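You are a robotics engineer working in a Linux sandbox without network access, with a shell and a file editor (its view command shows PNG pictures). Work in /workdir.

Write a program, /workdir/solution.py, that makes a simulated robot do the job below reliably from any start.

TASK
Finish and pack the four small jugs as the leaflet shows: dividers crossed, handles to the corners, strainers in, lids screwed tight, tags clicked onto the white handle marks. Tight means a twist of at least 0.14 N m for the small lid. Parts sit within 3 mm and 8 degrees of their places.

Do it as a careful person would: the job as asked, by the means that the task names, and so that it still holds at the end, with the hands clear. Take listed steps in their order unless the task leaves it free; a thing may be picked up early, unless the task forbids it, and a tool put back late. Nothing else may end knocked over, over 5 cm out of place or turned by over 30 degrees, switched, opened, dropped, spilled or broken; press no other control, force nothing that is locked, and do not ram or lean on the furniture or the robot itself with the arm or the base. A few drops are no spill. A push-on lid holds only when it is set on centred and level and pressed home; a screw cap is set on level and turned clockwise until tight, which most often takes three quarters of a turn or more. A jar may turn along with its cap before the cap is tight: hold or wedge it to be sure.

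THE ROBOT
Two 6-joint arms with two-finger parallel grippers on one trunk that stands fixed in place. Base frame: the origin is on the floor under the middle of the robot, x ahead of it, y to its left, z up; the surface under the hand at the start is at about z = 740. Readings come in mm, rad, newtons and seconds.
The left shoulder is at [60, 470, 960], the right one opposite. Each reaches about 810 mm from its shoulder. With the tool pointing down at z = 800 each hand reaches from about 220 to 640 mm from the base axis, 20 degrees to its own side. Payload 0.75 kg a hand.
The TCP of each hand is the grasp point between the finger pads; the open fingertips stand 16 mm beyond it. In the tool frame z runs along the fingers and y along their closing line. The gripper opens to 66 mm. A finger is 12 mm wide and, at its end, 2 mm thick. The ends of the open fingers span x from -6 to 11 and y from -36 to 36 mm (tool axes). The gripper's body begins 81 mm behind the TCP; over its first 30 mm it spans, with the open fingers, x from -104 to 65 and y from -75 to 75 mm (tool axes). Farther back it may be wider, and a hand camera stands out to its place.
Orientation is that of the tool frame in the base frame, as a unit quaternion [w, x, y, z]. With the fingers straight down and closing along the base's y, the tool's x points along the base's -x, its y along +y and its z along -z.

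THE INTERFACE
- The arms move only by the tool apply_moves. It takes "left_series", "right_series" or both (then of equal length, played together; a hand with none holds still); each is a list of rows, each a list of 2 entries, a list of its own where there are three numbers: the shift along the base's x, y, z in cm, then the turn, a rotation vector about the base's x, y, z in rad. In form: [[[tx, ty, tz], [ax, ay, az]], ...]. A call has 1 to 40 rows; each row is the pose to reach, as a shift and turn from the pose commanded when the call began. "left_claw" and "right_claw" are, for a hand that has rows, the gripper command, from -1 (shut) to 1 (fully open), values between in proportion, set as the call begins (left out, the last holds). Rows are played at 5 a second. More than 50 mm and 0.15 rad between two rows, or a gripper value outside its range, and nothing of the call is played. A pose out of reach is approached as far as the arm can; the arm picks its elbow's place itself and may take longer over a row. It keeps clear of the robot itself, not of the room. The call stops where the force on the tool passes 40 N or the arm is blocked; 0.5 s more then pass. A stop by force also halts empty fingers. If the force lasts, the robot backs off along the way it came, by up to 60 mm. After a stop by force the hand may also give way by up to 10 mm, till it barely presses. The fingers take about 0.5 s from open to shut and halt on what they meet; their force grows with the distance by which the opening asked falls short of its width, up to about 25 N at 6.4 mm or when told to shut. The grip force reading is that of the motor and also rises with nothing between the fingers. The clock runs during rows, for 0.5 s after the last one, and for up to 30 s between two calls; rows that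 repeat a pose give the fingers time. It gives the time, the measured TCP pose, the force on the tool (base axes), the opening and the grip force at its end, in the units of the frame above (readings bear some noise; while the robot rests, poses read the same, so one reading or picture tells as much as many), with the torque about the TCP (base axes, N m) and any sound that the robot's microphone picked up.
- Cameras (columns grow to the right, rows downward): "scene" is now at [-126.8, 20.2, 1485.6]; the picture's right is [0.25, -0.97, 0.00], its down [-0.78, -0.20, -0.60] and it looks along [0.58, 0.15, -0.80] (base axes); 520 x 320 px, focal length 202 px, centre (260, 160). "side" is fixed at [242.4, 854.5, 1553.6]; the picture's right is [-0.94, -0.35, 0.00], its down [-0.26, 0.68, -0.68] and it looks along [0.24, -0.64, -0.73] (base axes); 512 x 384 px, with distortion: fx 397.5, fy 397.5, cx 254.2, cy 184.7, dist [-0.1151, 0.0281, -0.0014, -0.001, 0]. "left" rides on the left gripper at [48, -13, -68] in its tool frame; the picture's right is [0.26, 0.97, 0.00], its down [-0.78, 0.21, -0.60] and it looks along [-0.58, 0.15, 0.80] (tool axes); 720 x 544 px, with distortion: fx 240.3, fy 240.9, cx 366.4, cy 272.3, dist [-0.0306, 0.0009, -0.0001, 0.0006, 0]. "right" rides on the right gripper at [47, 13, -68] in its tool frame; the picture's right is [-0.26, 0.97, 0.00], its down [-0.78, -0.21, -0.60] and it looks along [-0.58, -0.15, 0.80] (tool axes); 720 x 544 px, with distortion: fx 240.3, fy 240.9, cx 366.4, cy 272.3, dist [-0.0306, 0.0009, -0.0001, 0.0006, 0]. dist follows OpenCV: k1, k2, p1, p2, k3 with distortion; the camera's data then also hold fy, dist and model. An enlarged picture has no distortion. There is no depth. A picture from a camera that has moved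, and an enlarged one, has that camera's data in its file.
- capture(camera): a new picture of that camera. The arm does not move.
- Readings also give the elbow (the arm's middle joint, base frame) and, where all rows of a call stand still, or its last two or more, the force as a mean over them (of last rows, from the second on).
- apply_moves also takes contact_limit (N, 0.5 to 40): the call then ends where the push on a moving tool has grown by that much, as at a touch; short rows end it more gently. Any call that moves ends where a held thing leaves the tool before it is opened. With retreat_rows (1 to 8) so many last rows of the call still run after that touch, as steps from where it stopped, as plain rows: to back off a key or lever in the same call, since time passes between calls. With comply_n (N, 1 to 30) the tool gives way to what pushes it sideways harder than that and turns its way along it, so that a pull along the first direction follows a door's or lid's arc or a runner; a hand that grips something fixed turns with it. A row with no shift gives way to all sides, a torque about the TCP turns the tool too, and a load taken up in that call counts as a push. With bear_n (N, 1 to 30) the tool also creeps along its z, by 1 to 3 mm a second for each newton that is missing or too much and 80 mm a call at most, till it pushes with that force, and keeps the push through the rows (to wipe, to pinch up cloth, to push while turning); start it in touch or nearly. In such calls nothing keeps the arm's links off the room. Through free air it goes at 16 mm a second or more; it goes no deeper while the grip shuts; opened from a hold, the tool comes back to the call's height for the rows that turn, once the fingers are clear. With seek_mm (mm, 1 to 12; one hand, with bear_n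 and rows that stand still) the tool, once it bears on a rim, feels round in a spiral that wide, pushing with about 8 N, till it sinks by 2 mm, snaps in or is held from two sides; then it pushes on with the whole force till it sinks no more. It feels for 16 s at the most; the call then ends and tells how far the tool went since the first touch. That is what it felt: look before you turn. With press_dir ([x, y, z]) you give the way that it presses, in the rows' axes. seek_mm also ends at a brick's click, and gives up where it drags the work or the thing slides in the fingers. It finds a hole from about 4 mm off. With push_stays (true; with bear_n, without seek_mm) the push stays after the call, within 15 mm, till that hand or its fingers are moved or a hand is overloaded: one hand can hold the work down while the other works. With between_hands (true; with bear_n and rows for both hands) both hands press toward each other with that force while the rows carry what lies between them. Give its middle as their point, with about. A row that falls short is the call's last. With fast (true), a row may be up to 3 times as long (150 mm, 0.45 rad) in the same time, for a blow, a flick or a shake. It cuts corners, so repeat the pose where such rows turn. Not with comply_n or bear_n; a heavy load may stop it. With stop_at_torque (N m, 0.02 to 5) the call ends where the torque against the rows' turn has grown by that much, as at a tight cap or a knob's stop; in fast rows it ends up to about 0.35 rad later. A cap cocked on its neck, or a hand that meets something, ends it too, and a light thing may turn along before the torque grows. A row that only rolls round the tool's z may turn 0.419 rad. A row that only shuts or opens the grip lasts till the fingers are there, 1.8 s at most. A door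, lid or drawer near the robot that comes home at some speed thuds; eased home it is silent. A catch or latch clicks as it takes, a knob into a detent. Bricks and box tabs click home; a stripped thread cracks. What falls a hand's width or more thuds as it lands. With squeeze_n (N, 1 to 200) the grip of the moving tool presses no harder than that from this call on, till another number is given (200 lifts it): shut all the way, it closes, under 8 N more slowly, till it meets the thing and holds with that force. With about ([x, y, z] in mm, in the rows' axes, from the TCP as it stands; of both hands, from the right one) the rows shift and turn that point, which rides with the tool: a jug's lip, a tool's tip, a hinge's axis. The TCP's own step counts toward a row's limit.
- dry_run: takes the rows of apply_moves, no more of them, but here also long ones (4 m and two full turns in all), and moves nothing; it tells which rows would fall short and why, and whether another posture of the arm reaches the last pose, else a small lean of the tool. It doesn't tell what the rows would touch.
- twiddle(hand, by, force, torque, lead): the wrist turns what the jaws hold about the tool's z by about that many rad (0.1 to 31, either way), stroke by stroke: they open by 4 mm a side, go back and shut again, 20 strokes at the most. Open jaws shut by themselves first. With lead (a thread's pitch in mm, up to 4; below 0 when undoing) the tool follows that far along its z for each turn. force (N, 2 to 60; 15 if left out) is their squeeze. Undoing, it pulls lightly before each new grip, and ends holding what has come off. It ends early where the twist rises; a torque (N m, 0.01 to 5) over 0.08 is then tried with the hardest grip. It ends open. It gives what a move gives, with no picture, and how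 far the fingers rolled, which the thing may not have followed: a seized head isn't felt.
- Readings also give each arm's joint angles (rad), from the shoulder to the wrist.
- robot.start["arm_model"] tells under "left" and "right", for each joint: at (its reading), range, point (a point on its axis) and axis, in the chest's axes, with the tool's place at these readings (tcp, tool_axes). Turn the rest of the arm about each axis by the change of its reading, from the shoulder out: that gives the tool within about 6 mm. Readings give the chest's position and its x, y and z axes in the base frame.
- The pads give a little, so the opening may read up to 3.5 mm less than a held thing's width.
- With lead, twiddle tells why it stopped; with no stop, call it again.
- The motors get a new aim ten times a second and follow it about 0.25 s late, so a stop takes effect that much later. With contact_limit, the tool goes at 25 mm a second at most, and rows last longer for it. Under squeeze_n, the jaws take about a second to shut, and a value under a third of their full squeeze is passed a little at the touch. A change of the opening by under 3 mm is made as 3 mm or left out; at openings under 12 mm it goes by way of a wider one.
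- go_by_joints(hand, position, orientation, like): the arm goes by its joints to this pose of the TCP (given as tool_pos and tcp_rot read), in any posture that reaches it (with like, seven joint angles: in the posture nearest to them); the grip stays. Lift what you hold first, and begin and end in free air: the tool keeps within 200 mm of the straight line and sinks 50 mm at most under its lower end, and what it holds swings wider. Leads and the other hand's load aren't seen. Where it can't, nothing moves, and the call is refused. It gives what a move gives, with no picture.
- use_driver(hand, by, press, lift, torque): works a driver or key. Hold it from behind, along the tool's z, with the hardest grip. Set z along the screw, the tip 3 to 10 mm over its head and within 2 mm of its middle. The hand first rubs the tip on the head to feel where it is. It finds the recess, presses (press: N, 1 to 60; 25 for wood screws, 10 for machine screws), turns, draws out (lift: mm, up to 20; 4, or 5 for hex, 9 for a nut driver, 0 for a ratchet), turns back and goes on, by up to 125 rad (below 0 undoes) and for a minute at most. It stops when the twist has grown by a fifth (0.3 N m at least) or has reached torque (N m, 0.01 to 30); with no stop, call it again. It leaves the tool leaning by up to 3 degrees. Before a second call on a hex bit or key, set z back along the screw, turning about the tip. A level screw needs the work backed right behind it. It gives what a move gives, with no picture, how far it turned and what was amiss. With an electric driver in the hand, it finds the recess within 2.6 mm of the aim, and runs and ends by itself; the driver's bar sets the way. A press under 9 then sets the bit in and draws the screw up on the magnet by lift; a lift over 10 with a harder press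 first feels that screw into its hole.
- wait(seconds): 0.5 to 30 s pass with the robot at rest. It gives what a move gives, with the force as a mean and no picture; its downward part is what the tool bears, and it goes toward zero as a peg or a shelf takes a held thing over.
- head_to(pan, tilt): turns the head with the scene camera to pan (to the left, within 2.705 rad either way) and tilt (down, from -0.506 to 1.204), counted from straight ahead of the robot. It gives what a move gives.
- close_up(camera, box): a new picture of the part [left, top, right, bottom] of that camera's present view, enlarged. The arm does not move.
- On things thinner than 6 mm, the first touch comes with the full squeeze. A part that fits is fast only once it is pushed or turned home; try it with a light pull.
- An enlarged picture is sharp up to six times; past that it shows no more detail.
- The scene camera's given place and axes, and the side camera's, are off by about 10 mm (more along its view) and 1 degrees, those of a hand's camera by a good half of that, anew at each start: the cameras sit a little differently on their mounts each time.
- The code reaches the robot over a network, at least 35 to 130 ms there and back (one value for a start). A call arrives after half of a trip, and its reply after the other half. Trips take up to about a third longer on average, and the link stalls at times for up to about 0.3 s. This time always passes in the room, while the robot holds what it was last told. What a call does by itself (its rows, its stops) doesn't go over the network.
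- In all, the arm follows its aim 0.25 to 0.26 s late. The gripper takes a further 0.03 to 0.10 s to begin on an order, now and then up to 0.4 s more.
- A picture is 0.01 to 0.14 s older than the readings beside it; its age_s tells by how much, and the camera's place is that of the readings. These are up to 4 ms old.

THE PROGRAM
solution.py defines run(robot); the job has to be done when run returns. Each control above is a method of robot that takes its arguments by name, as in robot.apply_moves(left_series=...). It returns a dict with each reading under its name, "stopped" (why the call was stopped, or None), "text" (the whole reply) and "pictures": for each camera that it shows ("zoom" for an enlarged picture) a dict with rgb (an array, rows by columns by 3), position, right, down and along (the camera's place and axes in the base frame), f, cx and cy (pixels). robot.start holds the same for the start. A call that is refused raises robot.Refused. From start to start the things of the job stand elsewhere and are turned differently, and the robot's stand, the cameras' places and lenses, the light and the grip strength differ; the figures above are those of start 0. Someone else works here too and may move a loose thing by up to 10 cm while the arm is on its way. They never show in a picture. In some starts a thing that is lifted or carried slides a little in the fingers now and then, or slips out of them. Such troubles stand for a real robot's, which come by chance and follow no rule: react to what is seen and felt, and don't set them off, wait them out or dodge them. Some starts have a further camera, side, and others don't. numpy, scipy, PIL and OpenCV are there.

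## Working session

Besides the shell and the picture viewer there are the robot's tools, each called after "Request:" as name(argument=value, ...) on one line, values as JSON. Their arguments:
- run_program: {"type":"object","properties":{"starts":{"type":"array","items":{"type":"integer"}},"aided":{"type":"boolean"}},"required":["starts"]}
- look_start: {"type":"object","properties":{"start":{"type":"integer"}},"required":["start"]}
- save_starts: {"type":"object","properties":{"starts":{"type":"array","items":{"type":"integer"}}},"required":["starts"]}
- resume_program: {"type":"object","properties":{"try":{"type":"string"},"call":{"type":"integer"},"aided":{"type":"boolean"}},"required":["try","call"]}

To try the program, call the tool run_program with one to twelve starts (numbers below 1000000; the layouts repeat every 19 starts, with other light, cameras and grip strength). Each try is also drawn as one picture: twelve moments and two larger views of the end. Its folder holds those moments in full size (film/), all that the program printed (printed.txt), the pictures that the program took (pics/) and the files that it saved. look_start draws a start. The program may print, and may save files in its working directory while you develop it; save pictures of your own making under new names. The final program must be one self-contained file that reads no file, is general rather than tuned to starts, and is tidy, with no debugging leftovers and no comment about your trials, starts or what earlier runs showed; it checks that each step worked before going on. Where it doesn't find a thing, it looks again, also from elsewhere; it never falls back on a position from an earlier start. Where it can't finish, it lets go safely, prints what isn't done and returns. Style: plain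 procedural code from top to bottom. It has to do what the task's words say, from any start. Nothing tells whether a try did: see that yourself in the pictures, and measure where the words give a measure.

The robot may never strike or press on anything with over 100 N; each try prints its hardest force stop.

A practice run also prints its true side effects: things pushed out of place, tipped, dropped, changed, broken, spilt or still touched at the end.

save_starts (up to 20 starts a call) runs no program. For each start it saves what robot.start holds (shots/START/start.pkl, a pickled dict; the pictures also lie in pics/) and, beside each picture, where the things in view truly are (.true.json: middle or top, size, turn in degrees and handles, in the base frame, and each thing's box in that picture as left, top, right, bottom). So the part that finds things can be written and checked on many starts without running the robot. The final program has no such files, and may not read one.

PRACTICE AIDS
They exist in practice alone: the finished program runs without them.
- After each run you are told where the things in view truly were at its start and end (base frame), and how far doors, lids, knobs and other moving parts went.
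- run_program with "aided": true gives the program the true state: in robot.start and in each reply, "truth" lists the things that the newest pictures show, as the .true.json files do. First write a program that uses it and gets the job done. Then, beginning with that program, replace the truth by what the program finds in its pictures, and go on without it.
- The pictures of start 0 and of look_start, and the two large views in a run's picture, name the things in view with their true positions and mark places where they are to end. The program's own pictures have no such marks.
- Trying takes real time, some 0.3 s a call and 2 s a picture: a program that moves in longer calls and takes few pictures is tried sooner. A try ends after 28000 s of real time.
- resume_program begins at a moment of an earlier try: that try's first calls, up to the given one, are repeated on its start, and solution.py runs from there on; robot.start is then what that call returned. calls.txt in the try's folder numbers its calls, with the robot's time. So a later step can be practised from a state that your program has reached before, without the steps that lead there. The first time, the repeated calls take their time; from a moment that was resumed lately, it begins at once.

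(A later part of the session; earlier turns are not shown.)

```bash
cd /workdir && cat src/55_space.py src/60_grasp.py src/65_relay.py
```

```text
# ---------------------------------------------------------------- room to move

DOTS = {kind: dotted(solids, 4) for kind, solids in SOLIDS.items()}
LOAD_DOTS = {kind: dotted(solids, 8) for kind, solids in SOLIDS.items()}
FINGER_DOTS, BODY_DOTS = dotted(FINGER[1], 5), dotted(BODY, 12)
ROOMY = 30.0


def things(*kinds):
    return [thing for thing in world["things"] if thing["kind"] in kinds]


def rests_on(thing, support):
    return thing is not None and (thing is support or rests_on(thing["on"], support))


def other_hand(hand):
    return HANDS[1 - HANDS.index(hand)]


def hand_dots(hand, pose, opening):
    """Balls (x, y, z, radius) that make up a hand and its forearm."""
    finger = FINGER_DOTS + (0, opening / 2, 0)
    elbow, wrist = chain(hand, joints_for(hand, pose))[0][2:4]
    parts = ((carry(pose, np.r_[finger, finger * (1, -1, 1)]), 0), (carry(pose, BODY_DOTS), 3),
             (np.linspace(elbow, wrist, 12), 40))
    return np.concatenate([np.c_[dots, np.full(len(dots), radius)] for dots, radius in parts])


def obstacles(hand, *skipped):
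    """What a hand has to keep clear of: the things that it doesn't hold, and the other hand."""
    dots = [carry(thing["pose"], DOTS[thing["kind"]]) for thing in world["things"]
            if not rests_on(thing, world[hand]["held"]) and not any(thing is one for one in skipped)]
    other = other_hand(hand)
    dots.append(hand_dots(other, tool(other), gap(other))[:, :3])
    return cKDTree(np.concatenate(dots), balanced_tree=False, compact_nodes=False)


def clearance(tree, balls):
    near = tree.query(balls[:, :3], distance_upper_bound=ROOMY + 40)[0]
    return min(ROOMY, (np.minimum(near, balls[:, 2] - TABLE) - balls[:, 3]).min())


def room(hand, pose, opening, tree):
    """The clearance of a hand at a pose, along with what it holds."""
    balls, held = hand_dots(hand, pose, opening), world[hand]["held"]
    if held:
        dots = carry(pose @ held["grasp"], LOAD_DOTS[held["kind"]])
        balls = np.r_[balls, np.c_[dots, np.zeros(len(dots))]]
    return clearance(tree, balls)


def within_reach(hand, pose, inward=0.0):
    """A pose, drawn toward the shoulder as far as is needed to reach it."""
    back = -radial(bearing(hand, carry(pose, (0, 0, -HAND_LENGTH))))[0]
    for distance in np.arange(inward, inward + 200, 4):
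        if leeway(hand, shift(*distance * back) @ pose) > 0:
            break
    return shift(*distance * back) @ pose


def above(hand, pose, height):
    return within_reach(hand, shift(z=height) @ pose)


def clear_above(hand, pose):
    """A pose, raised till the hand and its load have room there."""
    tree = obstacles(hand)
    for rise in range(0, 240, 15):
        raised = above(hand, pose, rise)
        if room(hand, raised, gap(hand), tree) >= 20:
            break
    return raised


def route(hand, goal, opening):
    """Tool poses that lead to a goal up, across and down, by a short way with 20 mm of room or nearly so."""
    start, tree = tool(hand), obstacles(hand)
    ends = [(pose[:3, 3], room(hand, pose, opening, tree)) for pose in (start, goal)]
    lowest, tightest = min(start[2, 3], goal[2, 3]), min(0, leeway(hand, start), leeway(hand, goal)) - 1
    best, cheapest = None, 25.0
    for inward, rise in sorted(itertools.product((0, 60, 120), (0, 30, 60, 100, 140, 180, 220, 260, 300)), key=sum):
        legs = []
        for pose, step in ((start, 10 if world[hand]["held"] else 25), (goal, 20)):
            height = max(0, lowest + rise - pose[2, 3])
            clear = above(hand, pose, min(height, 50))
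            legs.append([pose] + line(pose, clear, step) + line(clear, within_reach(hand, shift(z=height) @ pose, inward), step))
        poses = legs[0][1:] + arc(hand, legs[0][-1], legs[1][-1]) + legs[1][::-1]
        poses = [pose for pose, then in zip(poses, poses[1:]) if np.abs(pose - then).max() > 1e-3] + [goal]
        joints = np.degrees([joints_for(hand, pose) for pose in [start] + poses])
        if np.abs(np.diff(joints, axis=0)).max() > 40 or min(leeway(hand, pose) for pose in poses) < tightest:
            continue
        cost = detour = (inward + rise) / 60
        for pose in poses[::-1]:
            if cost >= cheapest:
                break
            free = room(hand, pose, opening, tree)
            if free < min([20] + [at_end - 2 + 0.25 * np.linalg.norm(pose[:3, 3] - place) for place, at_end in ends]):
                cost = max(cost, detour + (20 - free) ** 2 / 15 if free > 2.5 else np.inf)
        if cost < cheapest:
            best, cheapest = poses, cost
            chosen = inward, rise, cost - detour  # DBG
    if best is None:
        raise Trouble("the %s hand finds no free way" % hand)
    trace("route", hand, len(best), *chosen, [round(float(free)) for _, free in ends])  # DBG
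    return best


def travel(hand, goal, opening=None):
    """Takes the tool to a pose round whatever is in the way, setting the fingers' opening as it goes."""
    if opening is None:
        follow(hand, route(hand, goal, gap(hand)))
    else:
        follow(hand, route(hand, goal, max(opening, gap(hand))), claw=opening / 33 - 1)


def rest(hand):
    if np.linalg.norm(between(tool(hand), REST[hand])[:3]) > 30:
        travel(hand, REST[hand])


# ---------------------------------------------------------------- choosing grasps

# For each kind, its width between the fingers and the opening with which they come.
WIDTHS = {"carton": (4, 24), "divider": (3, 22), "cross divider": (3, 22), "jug": (59, 66), "lid": (59, 66),
          "strainer": (42.4, 56), "tag": (21, 34)}
HOVER = 55.0
GENTLE = 14.0                   # N; a harder grip squashes a tag's clip
GIVE = np.radians([0.3, 0.25, 0.3, 1.3, 0.3, 0])        # of each joint, for a load of 1 N m


def pinch(point, yaw, lean, depth, x):
    """The tool's pose that has a point between the pads, so far behind the tips and at the tool's x."""
    return pointing(point, yaw, lean, yaw) @ shift(-x, 0, depth - TIP)


def grasps(kind):
    """The tool's poses for holding a kind, in its frame, each with a cost."""
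    leans = (0, 8, -8, 16, -16, 24, 32)
    if "divider" in kind:
        flap = 1 if kind == "divider" else -1
        spots = [((x * end, 0, CARD_HEIGHT - 8), 0, x / 30) for x in (28, 50, 75, 98) for end in (1, -1)]
        spots += [((end * (CARD_LENGTH - CARD_HALF), end * flap * 17, CARD_HEIGHT - 8), 90, 4) for end in (1, -1)]
        depth = 12
    elif kind == "carton":
        middle, leans, depth = (INNER + OUTER) / 2, (0, 12, -12), 12
        spots = [((-middle, y, WALL_TOP - 8), 90, 0) for y in range(-90, 91, 30)]
        spots += [((x, middle, WALL_TOP - 8), 0, 0) for x in range(-90, 91, 30)]
    elif kind == "jug":
        spots, depth = [((0, 0, RIM - 18), yaw, abs(yaw) / 20) for yaw in (0, 15, -15, 30, -30)], 12
    elif kind == "lid":
        spots, depth = [((0, 0, CAP_LOW + 7.5), yaw, abs(yaw) / 40) for yaw in (0, 25, -25, 50, -50)], 3.5
    elif kind == "strainer":
        spots, depth = [((0, 0, STRAINER_TOP - 1), yaw, 0) for yaw in range(0, 180, 30)], 5
    else:
        spots, depth = [((0, 0, -6), 0, 0)], 4
    return [(pinch(point, yaw + flip, lean, depth, 0 if kind == "lid" and not lean else PAD), cost + abs(lean) / 10)
            for point, yaw, cost in spots for flip in (0, 180) for lean in leans]


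def reach_cost(hand, pose, rise):
    """How awkward a pose is for the arm, also when raised; infinite where it is out of reach."""
    spare = min(leeway(hand, pose), leeway(hand, shift(z=rise) @ pose))
    return np.inf if spare < 0 else max(0, 16 - spare) / 6


def room_cost(hand, pose, opening, tree):
    free = min(clearance(tree, hand_dots(hand, shift(z=z) @ pose, opening)) for z in (0, 25))
    return np.inf if free < 3.5 else max(0, 14 - free) / 3


def best_grasp(hand, thing, start, goals, rise, extra=lambda grasp: 0):
    """The cheapest way for a hand to take a thing from a pose to one of the goals: cost, grasp and goal.

    rise: from how high above it the goal is approached; extra: a grasp's further cost.
    The cost is infinite where there is no way.
    """
    width, opening = WIDTHS[thing["kind"]]
    tree = obstacles(hand, thing, *[lid for lid in things("lid") if lid["on"] is thing])
    options, best = [], (np.inf, None, None)
    for grasp, cost in grasps(thing["kind"]):
        cost += reach_cost(hand, start @ grasp, 35) + extra(grasp)
        if cost < np.inf:
            ends = sorted((reach_cost(hand, goal @ grasp, rise), k) for k, goal in enumerate(goals))
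            options.append((cost, grasp, ends))
    for cost, grasp, ends in sorted(options, key=lambda option: option[0] + option[2][0][0]):
        if cost + ends[0][0] >= best[0]:
            break
        cost += room_cost(hand, start @ grasp, opening, tree)
        for end, k in ends:
            if cost + end < best[0]:
                total = cost + end + room_cost(hand, goals[k] @ grasp, min(opening, width + 8), tree)
                best = min(best, (total, grasp, goals[k]), key=lambda option: option[0])
    return best


# ---------------------------------------------------------------- picking up and setting down

def bear(hand, pose, push, point=(0, 0, 0)):
    """Aims the tool at a pose, and strains its soft joints so that a point of it pushes with about that force (N)."""
    joints = joints_for(hand, pose)
    strain = GIVE * (jacobian(hand, joints, carry(pose, point))[:3].T @ push) / 1000
    world[hand]["way"] = np.zeros(6)
    aim = command(hand, joints + strain, np.zeros(6))
    return drive(hand, line(world[hand]["aim"], aim, 8) + [aim])


def held_up(hand):
    """Whether the tool stays where it is under a light push downward."""
    start, joints = tool(hand)[2, 3], joints_now(hand)
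    for _ in range(3):
        if force(hand)[2] > 8:
            break
        play(hand, [shift(z=-3) @ world[hand]["aim"]] * 2)
        if start - tool(hand)[2, 3] > 1.5:
            learn(hand, joints_now(hand) - joints)
            return False
    return True


def lower(hand, pose, point=(0, 0, 0), step=10.0, beyond=0.0):
    """Goes down to a pose, or so many mm beyond, in corrected steps; gives the height that is left.

    Where it is held up, the arm eases off and stays.
    """
    arm = world[hand]
    for _ in range(30):
        height, bands = tool(hand)[2, 3] - pose[2, 3], (arm["bias"].copy(), arm["way"].copy())
        if height + beyond < 1.5:
            break
        down = min(step, height + beyond, max(4.0, height - 1) if beyond else step)
        down = height + beyond if height + beyond - down < 3 else down
        servo(hand, shift(z=height - down) @ pose, point, max(2.0, 0.4 * down))
        lagging = height - (tool(hand)[2, 3] - pose[2, 3]) < 0.3 * down and down > 3
        if force(hand)[2] > 15 or (lagging and held_up(hand)):
            height = tool(hand)[2, 3] - pose[2, 3]
            arm["bias"], arm["way"] = bands
            drive(hand, [command(hand, joints_now(hand), arm["way"])])
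            return height
        if down < 3:
            break
    return tool(hand)[2, 3] - pose[2, 3]


def fits_grip(hand, thing):
    """Whether the fingers' opening is that of a hold on the thing."""
    return gap(hand) > 0.7 and abs(gap(hand) - WIDTHS[thing["kind"]][0] + 1.5) < 3.5


def shut_on(hand, thing, grasp):
    """Shuts the fingers; tells whether they hold the thing."""
    grip(hand, 0, squeeze_n=GENTLE if thing["kind"] == "tag" else 200)
    if not fits_grip(hand, thing):
        return False
    if holder(thing):
        world[holder(thing)]["held"] = None
    world[hand]["held"] = thing
    held = inverse(tool(hand)) @ thing["pose"]
    thing["grasp"] = shift(y=-carry(held @ grasp, (PAD, 0, TIP))[1]) @ held
    return True


def close_on(hand, thing, grasp):
    """Brings the fingers round a thing and shuts them; False if it was elsewhere or is not held."""
    opening = WIDTHS[thing["kind"]][1]
    sunk = TOPS[thing["kind"]][0] - carry(grasp, (PAD, 0, TIP))[2]
    travel(hand, above(hand, thing["pose"] @ grasp, sunk + HOVER), opening)
    if not in_place(hand, thing, 9):
        return False
    go(hand, above(hand, thing["pose"] @ grasp, sunk + 20), 15)
    if not in_place(hand, thing, 4):
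        return False
    for _ in range(3):
        servo(hand, shift(z=sunk + 10) @ thing["pose"] @ grasp)
        settle(hand, shift(z=sunk + 7) @ thing["pose"] @ grasp, 1.3)
        left = lower(hand, thing["pose"] @ grasp)
        trace("AT", thing["kind"], between(thing["pose"] @ grasp, tool(hand)))  # DBG
        if left > -(3 if thing["kind"] in ("lid", "tag") else 6):
            break
        go(hand, above(hand, thing["pose"] @ grasp, sunk + 25), 8)
    if left < 4 and shut_on(hand, thing, grasp):
        return True
    grip(hand, opening)
    go(hand, above(hand, tool(hand), sunk + HOVER), 15)
    return False


def let_go(hand, opening, rise):
    """Opens the fingers and draws them straight up."""
    thing, world[hand]["held"] = world[hand]["held"], None
    if thing:
        relocate(thing, standing(*thing["pose"][:3, 3], yaw_of(thing["pose"])))
    if grip(hand, opening) < opening - 3:
        go(hand, shift(z=6) @ tool(hand))
        grip(hand, opening)
    go(hand, above(hand, tool(hand), rise), 8)


def holding(hand, pose):
    """The tool's pose that has the held thing at a pose."""
    return pose @ inverse(world[hand]["held"]["grasp"])


def pick(hand, thing, plan):
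    """Takes a thing up with the grasp that the plan gives, and gives the plan's goal."""
    for _ in range(6):
        cost, grasp, goal = plan()
        if cost == np.inf:
            break
        trace("PICK", hand, thing["kind"], float(cost), grasp[:3, 3], "lean", float(tilt_of(grasp)), "yaw", float(yaw_of(grasp)))  # DBG
        if close_on(hand, thing, grasp):
            thing["from"] = thing["pose"] if thing["pose"][2, 3] < TABLE + TOPS[thing["kind"]][1] + 12 else thing["from"]
            return goal
    raise Trouble("the %s hand could not take a %s" % (hand, thing["kind"]))


# ---------------------------------------------------------------- bringing small parts to the left hand

HANDY = 6.0                     # the highest cost of a grasp that the left hand takes without help
TAG_RISE = 68.0                 # from so high above its place, a tag's disc passes over the rail or a handle


def stages(thing):
    """Free places that both arms reach."""
    if thing["kind"] == "tag":
        rail = things("rail")[0]["pose"]
        poses = [rail @ standing(x, 0, CLIP, yaw) for x in range(-88, -31, 14) for yaw in (0, 180)]
    else:
        poses = [standing(x, y, thing["pose"][2, 3], 0) for x in range(305, 420, 20) for y in range(-60, 41, 20)]
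    others = cKDTree(np.concatenate([carry(other["pose"], DOTS[other["kind"]]) for other in world["things"]
                                     if other is not thing and other["kind"] != "rail"]))
    free = [pose for pose in poses if others.query(carry(pose, LOAD_DOTS[thing["kind"]]))[0].min() > 14]
    return sorted(free, key=lambda pose: pose[0, 3] + 2 * abs(pose[1, 3] + 25))[:12]


def hover(hand, pose_of, support=None):
    """Carries the held thing to a pose that hangs on its hold and on its support, and looks at both there."""
    for _ in range(4):
        travel(hand, within_reach(hand, holding(hand, pose_of())))
        if not check_hold(hand):
            raise Trouble("the %s is not in the hand" % world[hand]["held"]["kind"])
        if support is None or in_place(hand, support):
            return


def set_down(hand, pose):
    """Sets the held thing down at a pose: a tag on the rail, anything else on the table."""
    thing = world[hand]["held"]
    if thing["kind"] == "tag":
        rail = things("rail")[0]
        local = inverse(rail["pose"]) @ pose
        local[2, 3], rail["pose"][2, 3] = CLIP, thing["from"][2, 3] - CLIP
        hang(hand, thing, rail, local)
        pose = rail["pose"] @ local
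    else:
        hover(hand, lambda: shift(z=35) @ pose)
        foot = thing["grasp"][:3, 3]
        settle(hand, holding(hand, shift(z=28) @ pose), 3.0, foot)
        lower(hand, holding(hand, pose), foot)
    relocate(thing, shift(z=pose[2, 3] - thing["pose"][2, 3]) @ thing["pose"])
    let_go(hand, WIDTHS[thing["kind"]][1], 50)


def relay_plan(thing, stage):
    yaws, rise = ((0,), TAG_RISE + 20) if thing["kind"] == "tag" else (range(0, 360, 45), 35)
    return best_grasp("right", thing, thing["pose"], [stage @ turn("z", yaw) for yaw in yaws], rise)


def lift(hand):
    """Lifts the held thing off the table, or a tag off the rail."""
    go(hand, above(hand, tool(hand), TAG_RISE if world[hand]["held"]["kind"] == "tag" else 30), 10)


def bring_near(thing, stage):
    """The right hand sets a thing down where the left one can take it."""
    stage = pick("right", thing, lambda: relay_plan(thing, stage))
    lift("right")
    set_down("right", stage)
    in_place("right", thing)
    rest("right")


def fetch(kind, goals, rise, extra=lambda grasp: 0):
    """The left hand takes the handiest loose thing of a kind for one of the goals; gives the thing and that goal."""
    def plan(thing, start):
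        return best_grasp("left", thing, start, goals(), rise, extra)

    thing = world["left"]["held"]
    if thing:
        return thing, min(goals(), key=lambda goal: reach_cost("left", holding("left", goal), rise))
    loose = sorted((one for one in things(kind) if one["on"] is None), key=lambda one: -one["pose"][1, 3])
    cost, thing = min(((plan(one, one["pose"])[0], one) for one in loose), key=lambda option: option[0])
    trace("PLAN", kind, thing["pose"][:3, 3], float(cost))  # DBG
    if cost > HANDY:
        relays = [(plan(one, stage)[0] + 0.3 * k, one, stage) for k, one in enumerate(loose) for stage in stages(one)]
        for relayed, one, stage in sorted(relays, key=lambda option: option[0]):
            if relayed + 2 >= cost:
                break
            rest("left")
            if relay_plan(one, stage)[0] < np.inf:
                thing = one
                bring_near(thing, stage)
                break
    goal = pick("left", thing, lambda: plan(thing, thing["pose"]))
    lift("left")
    return thing, goal
```

```bash
cd /workdir && cat src/68_carton.py src/72_jugs.py src/74_strainers.py src/76_lids.py src/78_tags.py src/45_find.py
```

```text
# ---------------------------------------------------------------- the carton

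# The cells in the order of filling, farthest from the left arm first, as places in the carton.
CELLS = [standing(CELL * x, CELL * y, FLOOR, np.degrees(np.arctan2(-y, -x))) for x, y in ((1, -1), (1, 1), (-1, -1), (-1, 1))]
FARTHEST = 562.0                # from the left shoulder to a jug whose lid the upright tool reaches


def the_carton():
    return things("carton")[0]


def overreach(pose):
    """By how much a cell of the carton at this pose is too far away."""
    return max(np.linalg.norm((pose @ cell)[:2, 3] - world["left"]["shoulder"][:2]) for cell in CELLS) - FARTHEST


def pulls(carton):
    """Short, free shifts of the carton toward the left arm, the best first."""
    others = cKDTree(np.concatenate([carry(thing["pose"], DOTS[thing["kind"]]) for thing in world["things"]
                                     if not rests_on(thing, carton)]))
    walls = carry(carton["pose"], LOAD_DOTS["carton"])

    def free(way):
        return others.query(walls + way, distance_upper_bound=20)[0].min()

    options, least = [], min(6, free(0) - 1)
    for heading in radial(range(70, 220, 10)):
        for length in range(8, 170, 5):
            over, spare = overreach(shift(*length * heading) @ carton["pose"]), free(length * heading)
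            if spare < least:
                break
            if over < overreach(carton["pose"]) - 3:
                cost = length + 5 * max(0, over + 10) + 100 * (over > 0) + 60 * (length > 45) + 8 * max(0, 15 - spare)
                options.append((cost, length * heading))
    return [way for _, way in sorted(options, key=lambda option: option[0])]


def draw_carton_near():
    """Slides the carton toward the left arm by its wall, if a cell is out of that arm's reach."""
    carton = the_carton()

    def plan():
        for way in pulls(carton)[:12:3]:
            def off_centre(grasp):
                return abs(np.cross(unit(way), (carton["pose"] @ grasp)[:3, 3] - carton["pose"][:3, 3])[2]) / 15

            best = best_grasp("left", carton, carton["pose"], [shift(*way) @ carton["pose"]], 50, off_centre)
            if best[0] < np.inf:
                return best
        return np.inf, None, None

    for _ in range(2):
        if world["left"]["held"] or overreach(carton["pose"]) < -5 or plan()[0] == np.inf:
            return
        goal, height = pick("left", carton, plan), carton["pose"][2, 3]
        go("left", holding("left", goal), 6)
        relocate(carton, shift(z=height - carton["pose"][2, 3]) @ carton["pose"])
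        let_go("left", 20, 90)
        in_place("left", carton)
        trace("PULLED", between(goal, carton["pose"]), float(overreach(carton["pose"])))  # DBG


def place_of(thing):
    """Where a jug or a divider is to stand."""
    return the_carton()["pose"] @ thing["cell"]


def plan_in_carton(thing):
    return best_grasp("left", thing, thing["pose"], [place_of(thing)], WALL_TOP + 8 if thing["on"] is None else 12)


def release_in_carton(thing):
    relocate(thing, shift(z=place_of(thing)[2, 3] - thing["pose"][2, 3]) @ thing["pose"])
    thing["on"] = the_carton()
    let_go("left", WIDTHS[thing["kind"]][1], 85)


def stand(thing):
    """Lets the held jug or divider down on its place from just above it."""
    foot = thing["grasp"][:3, 3]
    servo("left", holding("left", place_of(thing) @ shift(1, 0, 10)), foot)
    settle("left", holding("left", place_of(thing) @ shift(z=5)), 0.8, foot, 10, 3.5)
    trace("LEFT", between(place_of(thing), thing["pose"]))  # DBG
    release_in_carton(thing)


def off_place(thing):
    """Looks from above at a jug or a divider in the carton; gives how far it is off, 8 degrees counting as 3 mm."""
    away = (tool("left") - thing["pose"])[:3, 3]
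    if np.hypot(*away[:2]) > 70 or away[2] < TOPS[thing["kind"]][0] + 45:
        cost, grasp, _ = plan_in_carton(thing)
        if cost == np.inf:
            raise Trouble("a %s in the carton is out of reach" % thing["kind"])
        travel("left", above("left", thing["pose"] @ grasp, 85), WIDTHS[thing["kind"]][1])
    in_place("left", the_carton())
    in_place("left", thing)
    off = inverse(place_of(thing)) @ thing["pose"]
    trace("OFF", thing["kind"], off[:3, 3], float(yaw_of(off)))  # DBG
    return max(np.hypot(*off[:2, 3]), np.hypot(*(off @ shift(-20))[:2, 3] + (20, 0)), off[2, 3] - 3, abs(yaw_of(off)) * 3 / 8)


def centre(thing, within):
    """Measures how a jug or a divider stands in the carton, and sets it right where it is off."""
    for attempt in range(5):
        if not holder(thing):
            if off_place(thing) < within + (2.8 - within) * attempt / 4:
                return
            pick("left", thing, lambda: plan_in_carton(thing))
            go("left", above("left", tool("left"), 12), 4)
        check_hold("left")
        stand(thing)
    raise Trouble("a %s does not stay on its place" % thing["kind"])


# ---------------------------------------------------------------- jugs

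def jug_in(cell):
    return next((jug for jug in things("jug") if jug["on"] and jug["cell"] is cell), None)


def insert_jug(cell):
    """Takes the handiest loose jug and lets it down into a cell, with its handle to the corner."""
    rim, jug = WALL_TOP - FLOOR, world["left"]["held"]
    if jug is None:
        loose = [jug for jug in things("jug") if jug["on"] is None]
        for jug in loose:
            jug["cell"] = cell
        jug = min(loose, key=lambda jug: plan_in_carton(jug)[0])
        pick("left", jug, lambda: plan_in_carton(jug))
        lift("left")
        check_hold("left")
    hover("left", lambda: place_of(jug) @ shift(3.5, 0, rim + 22), the_carton())
    foot = jug["grasp"][:3, 3]
    settle("left", holding("left", place_of(jug) @ shift(3.5, 0, rim + 8)), 2.0, foot)
    if lower("left", holding("left", place_of(jug) @ shift(3.5, 0, 20)), foot, 16) > 12:
        raise Trouble("a jug does not go down into its cell")
    check_hold("left")
    spot("left", the_carton())
    stand(jug)


def put_jug(cell):
    if jug_in(cell) is None:
        insert_jug(cell)
    centre(jug_in(cell), 2.0)


# ---------------------------------------------------------------- strainers

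def part_of(jug, kind):
    return next((part for part in things(kind) if part["on"] is jug), None)


def insert_strainer(jug):
    """The strainer's body is led into the neck; its flange is let go just over the rim."""
    strainer, goal = fetch("strainer", lambda: [jug["pose"] @ standing(0, 0, SEAT + 33, yaw) for yaw in range(0, 360, 30)], 35)
    yaw = yaw_of(inverse(jug["pose"]) @ goal)

    def posed(z):
        return jug["pose"] @ standing(0, 0, z, yaw)

    for _ in range(3):
        hover("left", lambda: posed(RIM + 14), jug)
        foot = strainer["grasp"][:3, 3]
        release = RIM + 4 - carry(inverse(strainer["grasp"]), finger_section(0))[:, 2].min()
        settle("left", holding("left", posed(NECK + 10)), 1.0, foot, level=7)
        left = lower("left", holding("left", posed(release)), foot)
        trace("LEFT", float(left), between(posed(release), strainer["pose"]))  # DBG
        if left < 12:
            let_go("left", 52, 45)
            strainer["pose"], strainer["on"] = posed(SEAT), jug
            return
        go("left", above("left", tool("left"), 25), 8)
    raise Trouble("a strainer does not go into its jug")


def put_strainer(cell):
    jug = jug_in(cell)
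    if part_of(jug, "strainer") is None:
        insert_strainer(jug)
    strainer = part_of(jug, "strainer")
    in_place("left", jug)
    seat = strainer["pose"]
    seen = spot("left", strainer)
    trace("RESULT", between(seat, strainer["pose"]), float(seen))  # DBG
    off, strainer["pose"] = between(seat, strainer["pose"]), seat
    if not seen or np.linalg.norm(off[:3]) > 4:
        raise Trouble("a strainer does not sit in its jug")


# ---------------------------------------------------------------- lids

THREAD_START, THREAD_TURN = 163.0, 360.0    # the lid's height as its thread takes, and the turn from there
THREAD_END = 159.5
SNUG, TIGHT = 0.17, 0.34                    # N m as read; the wrist's friction adds up to 0.05


def wrist(hand):
    return np.degrees(read_joints(hand)[5])


def roll(degrees, step, aside=(0, 0), **options):
    """Turns the left tool clockwise about its own axis; gives the angle by which it went."""
    aim, count, before = shift(*aside) @ world["left"]["aim"], int(np.ceil(degrees / step)), wrist("left")
    play("left", [aim @ turn("z", degrees * k / count) for k in range(1, count + 1)], **options)
    return wrist("left") - before


def twist_felt():
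    return world["reply"]["left_moment"][2]


def set_lid_on(jug):
    """Sets a lid level into a jug's mouth, turned so that its lever will end over the handle."""
    def posed(z):
        return jug["pose"] @ standing(0, 0, z, THREAD_TURN)

    def upright_and_wound_back(grasp):
        wound = np.degrees(joints_for("left", posed(THREAD_START) @ grasp)[5])
        return np.inf if tilt_of(grasp) > 1 else max(0, wound) / 60

    lid, _ = fetch("lid", lambda: [posed(THREAD_START + 8)], 12, upright_and_wound_back)
    for _ in range(4):
        hover("left", lambda: posed(RIM + 18), jug)
        foot = lid["grasp"][:3, 3]
        settle("left", holding("left", posed(RIM + 7)), 0.8, foot)
        left = lower("left", holding("left", posed(THREAD_START)), foot, 6, 5)
        trace("LEFT", float(left), between(posed(THREAD_START), lid["pose"]))  # DBG
        if left < 4:
            lid["on"], lid["turned"] = jug, 0.0
            return
        go("left", above("left", tool("left"), 12), 5)
    raise Trouble("a lid does not go into its jug")


def release_lid(lid):
    """Lets go of a lid that sits in its jug; the jug may have gone along with it."""
    jug, held = lid["on"], lid["pose"]
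    along = max(0, lid["turned"] - THREAD_TURN)
    relocate(jug, standing(*held[:2, 3], jug["pose"][2, 3], yaw_of(jug["pose"]) - along))
    lid["turned"] -= along
    lid["pose"] = standing(*carry(jug["pose"], (0, 0, THREAD_START - lid["turned"] / 120)), yaw_of(held))
    let_go("left", 66, 58)


def regrip(lid):
    """Takes a lid that sits in its jug anew, upright and with the wrist wound back."""
    def plan():
        upright = [grasp for grasp, _ in grasps("lid") if tilt_of(grasp) < 1]
        return 0, min(upright, key=lambda grasp: wrapped(np.degrees(joints_for("left", lid["pose"] @ grasp)[5]) - 15)), None

    if holder(lid):
        release_lid(lid)
    pick("left", lid, plan)


def tighten(lid):
    """Screws a lid down till it stops.

    The hand presses on it and keeps to the jug's place; at the end the jug's handle is wedged in the carton's corner.
    """
    axis, lead = place_of(lid["on"])[:2, 3], np.zeros(2)

    def steer():
        before = lead.copy()
        lead[:] = np.clip(lead + 0.5 * (axis - tool("left")[:2, 3]), -7, 7)
        return lead - before

    def press(newtons):
        steer()
        bear("left", pointing((*(axis + lead), tool("left")[2, 3]), yaw_of(tool("left")) + 180), -newtons * UP)

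    fresh = holder(lid) and np.hypot(*lid["grasp"][:2, 3]) < 2 and tilt_of(lid["grasp"]) < 2
    firm, stop_at, snug_at = False, -np.inf, np.inf
    for _ in range(90):
        ahead = THREAD_TURN - lid["turned"]
        if not fresh or wrist("left") > 160 or (ahead < 200 and wrist("left") + ahead > 140 and not firm):
            regrip(lid)
            fresh, firm, lead[:] = True, False, 0
        if ahead > 30 and twist_felt() < SNUG:
            press(7)
            lid["turned"] += roll(min(60, ahead - 25, 166 - wrist("left")), 8, stop_at_torque=0.2)
            firm = False
        else:
            if not firm:
                press(10)
            lid["turned"] += roll(4, 2) if twist_felt() < SNUG else roll(2, 2, steer())
            firm = True
        trace("TURN", float(lid["turned"]), "twist", float(twist_felt()), "Fz", float(force("left")[2]), lid["pose"][:2, 3] - axis, lead)  # DBG
        snug_at = min(snug_at, lid["turned"]) if twist_felt() > SNUG else np.inf
        if twist_felt() > TIGHT or (lid["turned"] > snug_at + 20 and twist_felt() > SNUG + 0.04):
            if lid["turned"] > THREAD_TURN - 8 or lid["turned"] < stop_at + 10:
                return
            stop_at, fresh = lid["turned"], False
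    raise Trouble("a lid does not get tight")


def put_lid(cell):
    jug = jug_in(cell)
    if part_of(jug, "lid") is None:
        draw_carton_near()
        set_lid_on(jug)
    lid = part_of(jug, "lid")
    if not lid.get("tight"):
        tighten(lid)
        release_lid(lid)
        in_place("left", lid)
        seen = lid["pose"]
        jug["pose"] = standing(*seen[:2, 3], jug["pose"][2, 3], yaw_of(jug["pose"]))
        in_place("left", jug)
        trace("RESULT", between(jug["pose"], seen), "jug", between(place_of(jug), jug["pose"]))  # DBG
        short = wrapped(yaw_of(seen) - yaw_of(jug["pose"]))
        if short > 5:
            lid["turned"] = THREAD_TURN - short
            raise Trouble("a lid is not screwed home")
        lid["pose"], lid["tight"] = jug["pose"] @ standing(0, 0, THREAD_END, np.clip(short - np.clip(short, -1.5, 1.5), -3, 3)), True
    centre(jug, 2.2)


# ---------------------------------------------------------------- tags

TAG_PLACE = shift(MARK[0], 0, MARK[2] + CLIP)
TOUCHING = 0.6                  # this high over its place, a tag rests on the handle before it snaps
ASTRIDE = 6.5                   # below this height over its place, both legs of a tag's clip are beside the bar
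BETWEEN_LEGS = 15.0             # held up above this height, it stands on its long leg, below it on its short one


def push_down(hand, pose, newtons):
    """Pushes the held tag down in short, corrected steps till it snaps or that force is felt; gives the height left."""
    arm, tag = world[hand], world[hand]["held"]
    top, bands = tag["grasp"][:3, 3], (arm["bias"].copy(), arm["way"].copy())
    for _ in range(16):
        height = (tag["pose"] - pose)[2, 3]
        servo(hand, holding(hand, shift(z=height - (4.0 if force(hand)[2] < 8 else 2.8)) @ pose), top, 1.5)
        trace("PUSH", force(hand), (inverse(pose) @ tag["pose"])[:3, 3], world["snapped"])  # DBG
        true_push(tag)  # DBG
        if world["snapped"] or force(hand)[2] > newtons or (tag["pose"] - pose)[2, 3] < -4:
            break
    arm["bias"], arm["way"] = bands
    bear(hand, tool(hand), -2 * UP, top)
    return (tag["pose"] - pose)[2, 3]


def click_home(hand, pose):
    """Grips the tag that hangs on a handle hard, and pushes till it snaps; where it doesn't, the grip is eased again.

    The height at which it has touched tells how far it truly is from the camera.
    """
    tag = world[hand]["held"]
    ray = (tool(hand) @ world[hand]["mount"] - tag["pose"])[:3, 3]
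    nearer = np.clip(TOUCHING - (tag["pose"] - pose)[2, 3], -3, 3) * ray / ray[2]
    tag["grasp"] = inverse(tool(hand)) @ shift(*nearer) @ tag["pose"]
    trace("NEARER", nearer)  # DBG
    grip(hand, 0, squeeze_n=200)
    pose = pose @ turn("y", _TILT)  # DBG
    settle(hand, holding(hand, shift(z=TOUCHING + 1) @ pose), 1.2, tag["grasp"][:3, 3], 4)
    push_down(hand, pose, 22)
    if not world["snapped"]:
        grip(hand, 0, squeeze_n=GENTLE)


def hang(hand, tag, support, local):
    """Hangs the held tag astride the rail, or clicks it onto a jug's handle; its disc goes down beside that first."""
    on_jug, offsets = support["kind"] == "jug", itertools.cycle((0.5, 2, -1.5))
    world["snapped"], along, aside = False, next(offsets), -0.4

    def posed(height, away):
        return support["pose"] @ local @ shift((along - max(0, away)) * on_jug, -away, height)

    hover(hand, lambda: posed(TAG_RISE, 9), support)
    for _ in range(6):
        if lower(hand, holding(hand, posed(29, 6)), step=18) > 6:
            break
        if not (check_hold(hand) and spot(hand, support)):
            raise Trouble("the tag or the %s is not to be seen" % support["kind"])
        legs = carry(tag["grasp"], (0, 0, -14))
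        servo(hand, holding(hand, posed(23, 1)), legs)
        settle(hand, holding(hand, posed(18, aside)), 0.9, legs, 4)
        look(hand, bounds(tag, tag["pose"], 10))  # DBG
        left = push_down(hand, posed(0, aside), 8)
        if left < ASTRIDE and on_jug and not world["snapped"]:
            click_home(hand, posed(0, 0))
        if world["snapped"] or (left < ASTRIDE and not on_jug):
            return
        if left < ASTRIDE:
            along = next(offsets)
        else:
            aside += 1.7 if left > BETWEEN_LEGS else -1.7
        look(hand, bounds(tag, tag["pose"], 10))  # DBG
        go(hand, holding(hand, tag["pose"] @ shift(-3 * on_jug, 0, max(2, 20 - left))), 8)
        go(hand, holding(hand, posed(31, 4)), 8)
    raise Trouble("a tag does not go on the %s" % support["kind"])


def put_tag(count):
    """Clicks the handiest loose tag onto one of the jugs that have none, unless so many have one."""
    bare = [jug for jug in things("jug") if part_of(jug, "tag") is None]
    if len(CELLS) - len(bare) >= count:
        return
    bare = [jug for jug in bare if not _FAR or abs(yaw_of(jug["pose"])) > 90]  # DBG
    draw_carton_near()
    tag, goal = fetch("tag", lambda: [jug["pose"] @ TAG_PLACE @ shift(z=12) for jug in bare], TAG_RISE - 12,
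                      lambda grasp: 1.5 * (tilt_of(grasp) > 20))
    jug = min(bare, key=lambda jug: np.linalg.norm((jug["pose"] @ TAG_PLACE - goal)[:3, 3]))
    hang("left", tag, jug, TAG_PLACE)
    tag["on"] = jug
    trace("HOME", (inverse(jug["pose"] @ TAG_PLACE) @ tag["pose"])[:3, 3])  # DBG
    let_go("left", WIDTHS["tag"][1], 50)
    tag["pose"] = jug["pose"] @ TAG_PLACE
    in_place("left", jug)
    trace("RESULT", "jug", between(place_of(jug), jug["pose"]), "TRUE", true_tag(tag))  # DBG


# ---------------------------------------------------------------- finding things

def top_outline(kind):
    """The level edges at the top of a thing."""
    rows = OUTLINES[kind](1000 * UP)
    rows = rows[(np.abs(rows[:, 2] - TOPS[kind][0]) < 6) & (np.abs(rows[:, 5]) < 0.3)]
    return rows[::len(rows) // 90 + 1]


def edge_maps(view, colours, grid, blur):
    """Over a level grid, how well the picture shows an edge of each pair of colours that faces each of 16 ways."""
    pixels = project(view, grid)
    right, down = slopes_at(view, pixels, blur)
    by_x, by_y = (np.nan_to_num(np.gradient(pixels, axis=axis)).astype(np.float32) for axis in (0, 1))
    both = np.einsum("ijk,ijk->ij", right, right) + np.einsum("ijk,ijk->ij", down, down) + 1e-5
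    maps = np.zeros((len(colours), 16, *both.shape), np.float32)
    for way, (x, y, _) in enumerate(radial(np.arange(8) * 22.5).astype(np.float32)):
        along = unit(x * by_y - y * by_x)
        step = right * along[..., 1:] - down * along[..., :1]
        size = np.sqrt(np.einsum("ijk,ijk->ij", step, step))
        strength = (size ** 2 / both) ** 2 * size / (size + 0.12)
        for k, pair in enumerate(colours.astype(np.float32)):
            first, second = step @ pair[:3] / (size + 1e-4), step @ pair[3:] / (size + 1e-4)
            maps[k, way] = strength * np.clip(5 * np.maximum(first, second) - 0.5, 0, 1)
            maps[k, way + 8] = strength * np.clip(-5 * np.minimum(first, second) - 0.5, 0, 1)
    return maps


def candidates(views, kind, z, low, high, yaws, step=2.0):
    """Poses of a kind with its origin at a height, inside an area, best first with their scores."""
    rows = top_outline(kind)
    border = int(np.linalg.norm(rows[:, :2], axis=1).max() / step) + 2
    xs, ys = (np.arange(a - border * step, b + border * step, step) for a, b in zip(low, high))
    grid = np.stack(np.meshgrid(xs, ys, [z + TOPS[kind][0]], indexing="ij"), -1)[:, :, 0]
    colours, which = np.unique(rows[:, 9:], axis=0, return_inverse=True)
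    total, weight = 0.0, np.full(grid.shape[:2], 0.3, np.float32)
    for view in views:
        coarse = grid[::3, ::3].reshape(-1, 3)
        shown = in_sight(view, {"kind": kind}, shift(z=-999), coarse).reshape(grid[::3, ::3].shape[:2])
        shown = cv2.resize(shown.astype(np.float32), None, fx=3, fy=3)[:len(xs), :len(ys)]
        if shown.mean() > 0.08:
            away = np.linalg.norm(grid - view["pose"][:3, 3], axis=-1)
            trust = shown * np.minimum(1, (view["focus"][0] / away) ** 2).astype(np.float32)
            blur = max(0.8, round(0.4 * step * view["focus"][0] / away[shown > 0].min()))
            total = total + trust * edge_maps(view, colours, grid, blur)
            weight += trust
    if np.ndim(total) == 0:
        return []
    total /= weight
    best = np.zeros((2, len(xs) - 2 * border, len(ys) - 2 * border), np.float32)
    for yaw in yaws:
        placed = moved(turn("z", yaw), rows)
        across = np.cross(placed[:, 3:6], UP)
        across *= np.sign((across * placed[:, 6:9]).sum(1, keepdims=True))
        ways = np.round(np.degrees(np.arctan2(across[:, 1], across[:, 0])) / 22.5).astype(int) % 16
        score = np.zeros_like(best[0])
        for colour, way, (i, j) in zip(which.ravel(), ways, np.round(placed[:, :2] / step).astype(int) + border):
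            score += total[colour, way, i:i + score.shape[0], j:j + score.shape[1]]
        best[1][score > best[0]] = yaw
        best[0] = np.maximum(best[0], score)
    found = []
    for _ in range(8):
        i, j = np.unravel_index(best[0].argmax(), best[0].shape)
        found.append((standing(xs[i + border], ys[j + border], z, best[1, i, j]), best[0, i, j] / len(rows)))
        cv2.circle(best[0], (int(j), int(i)), int(min(border, 40 / step)), 0, -1)
    return found
```

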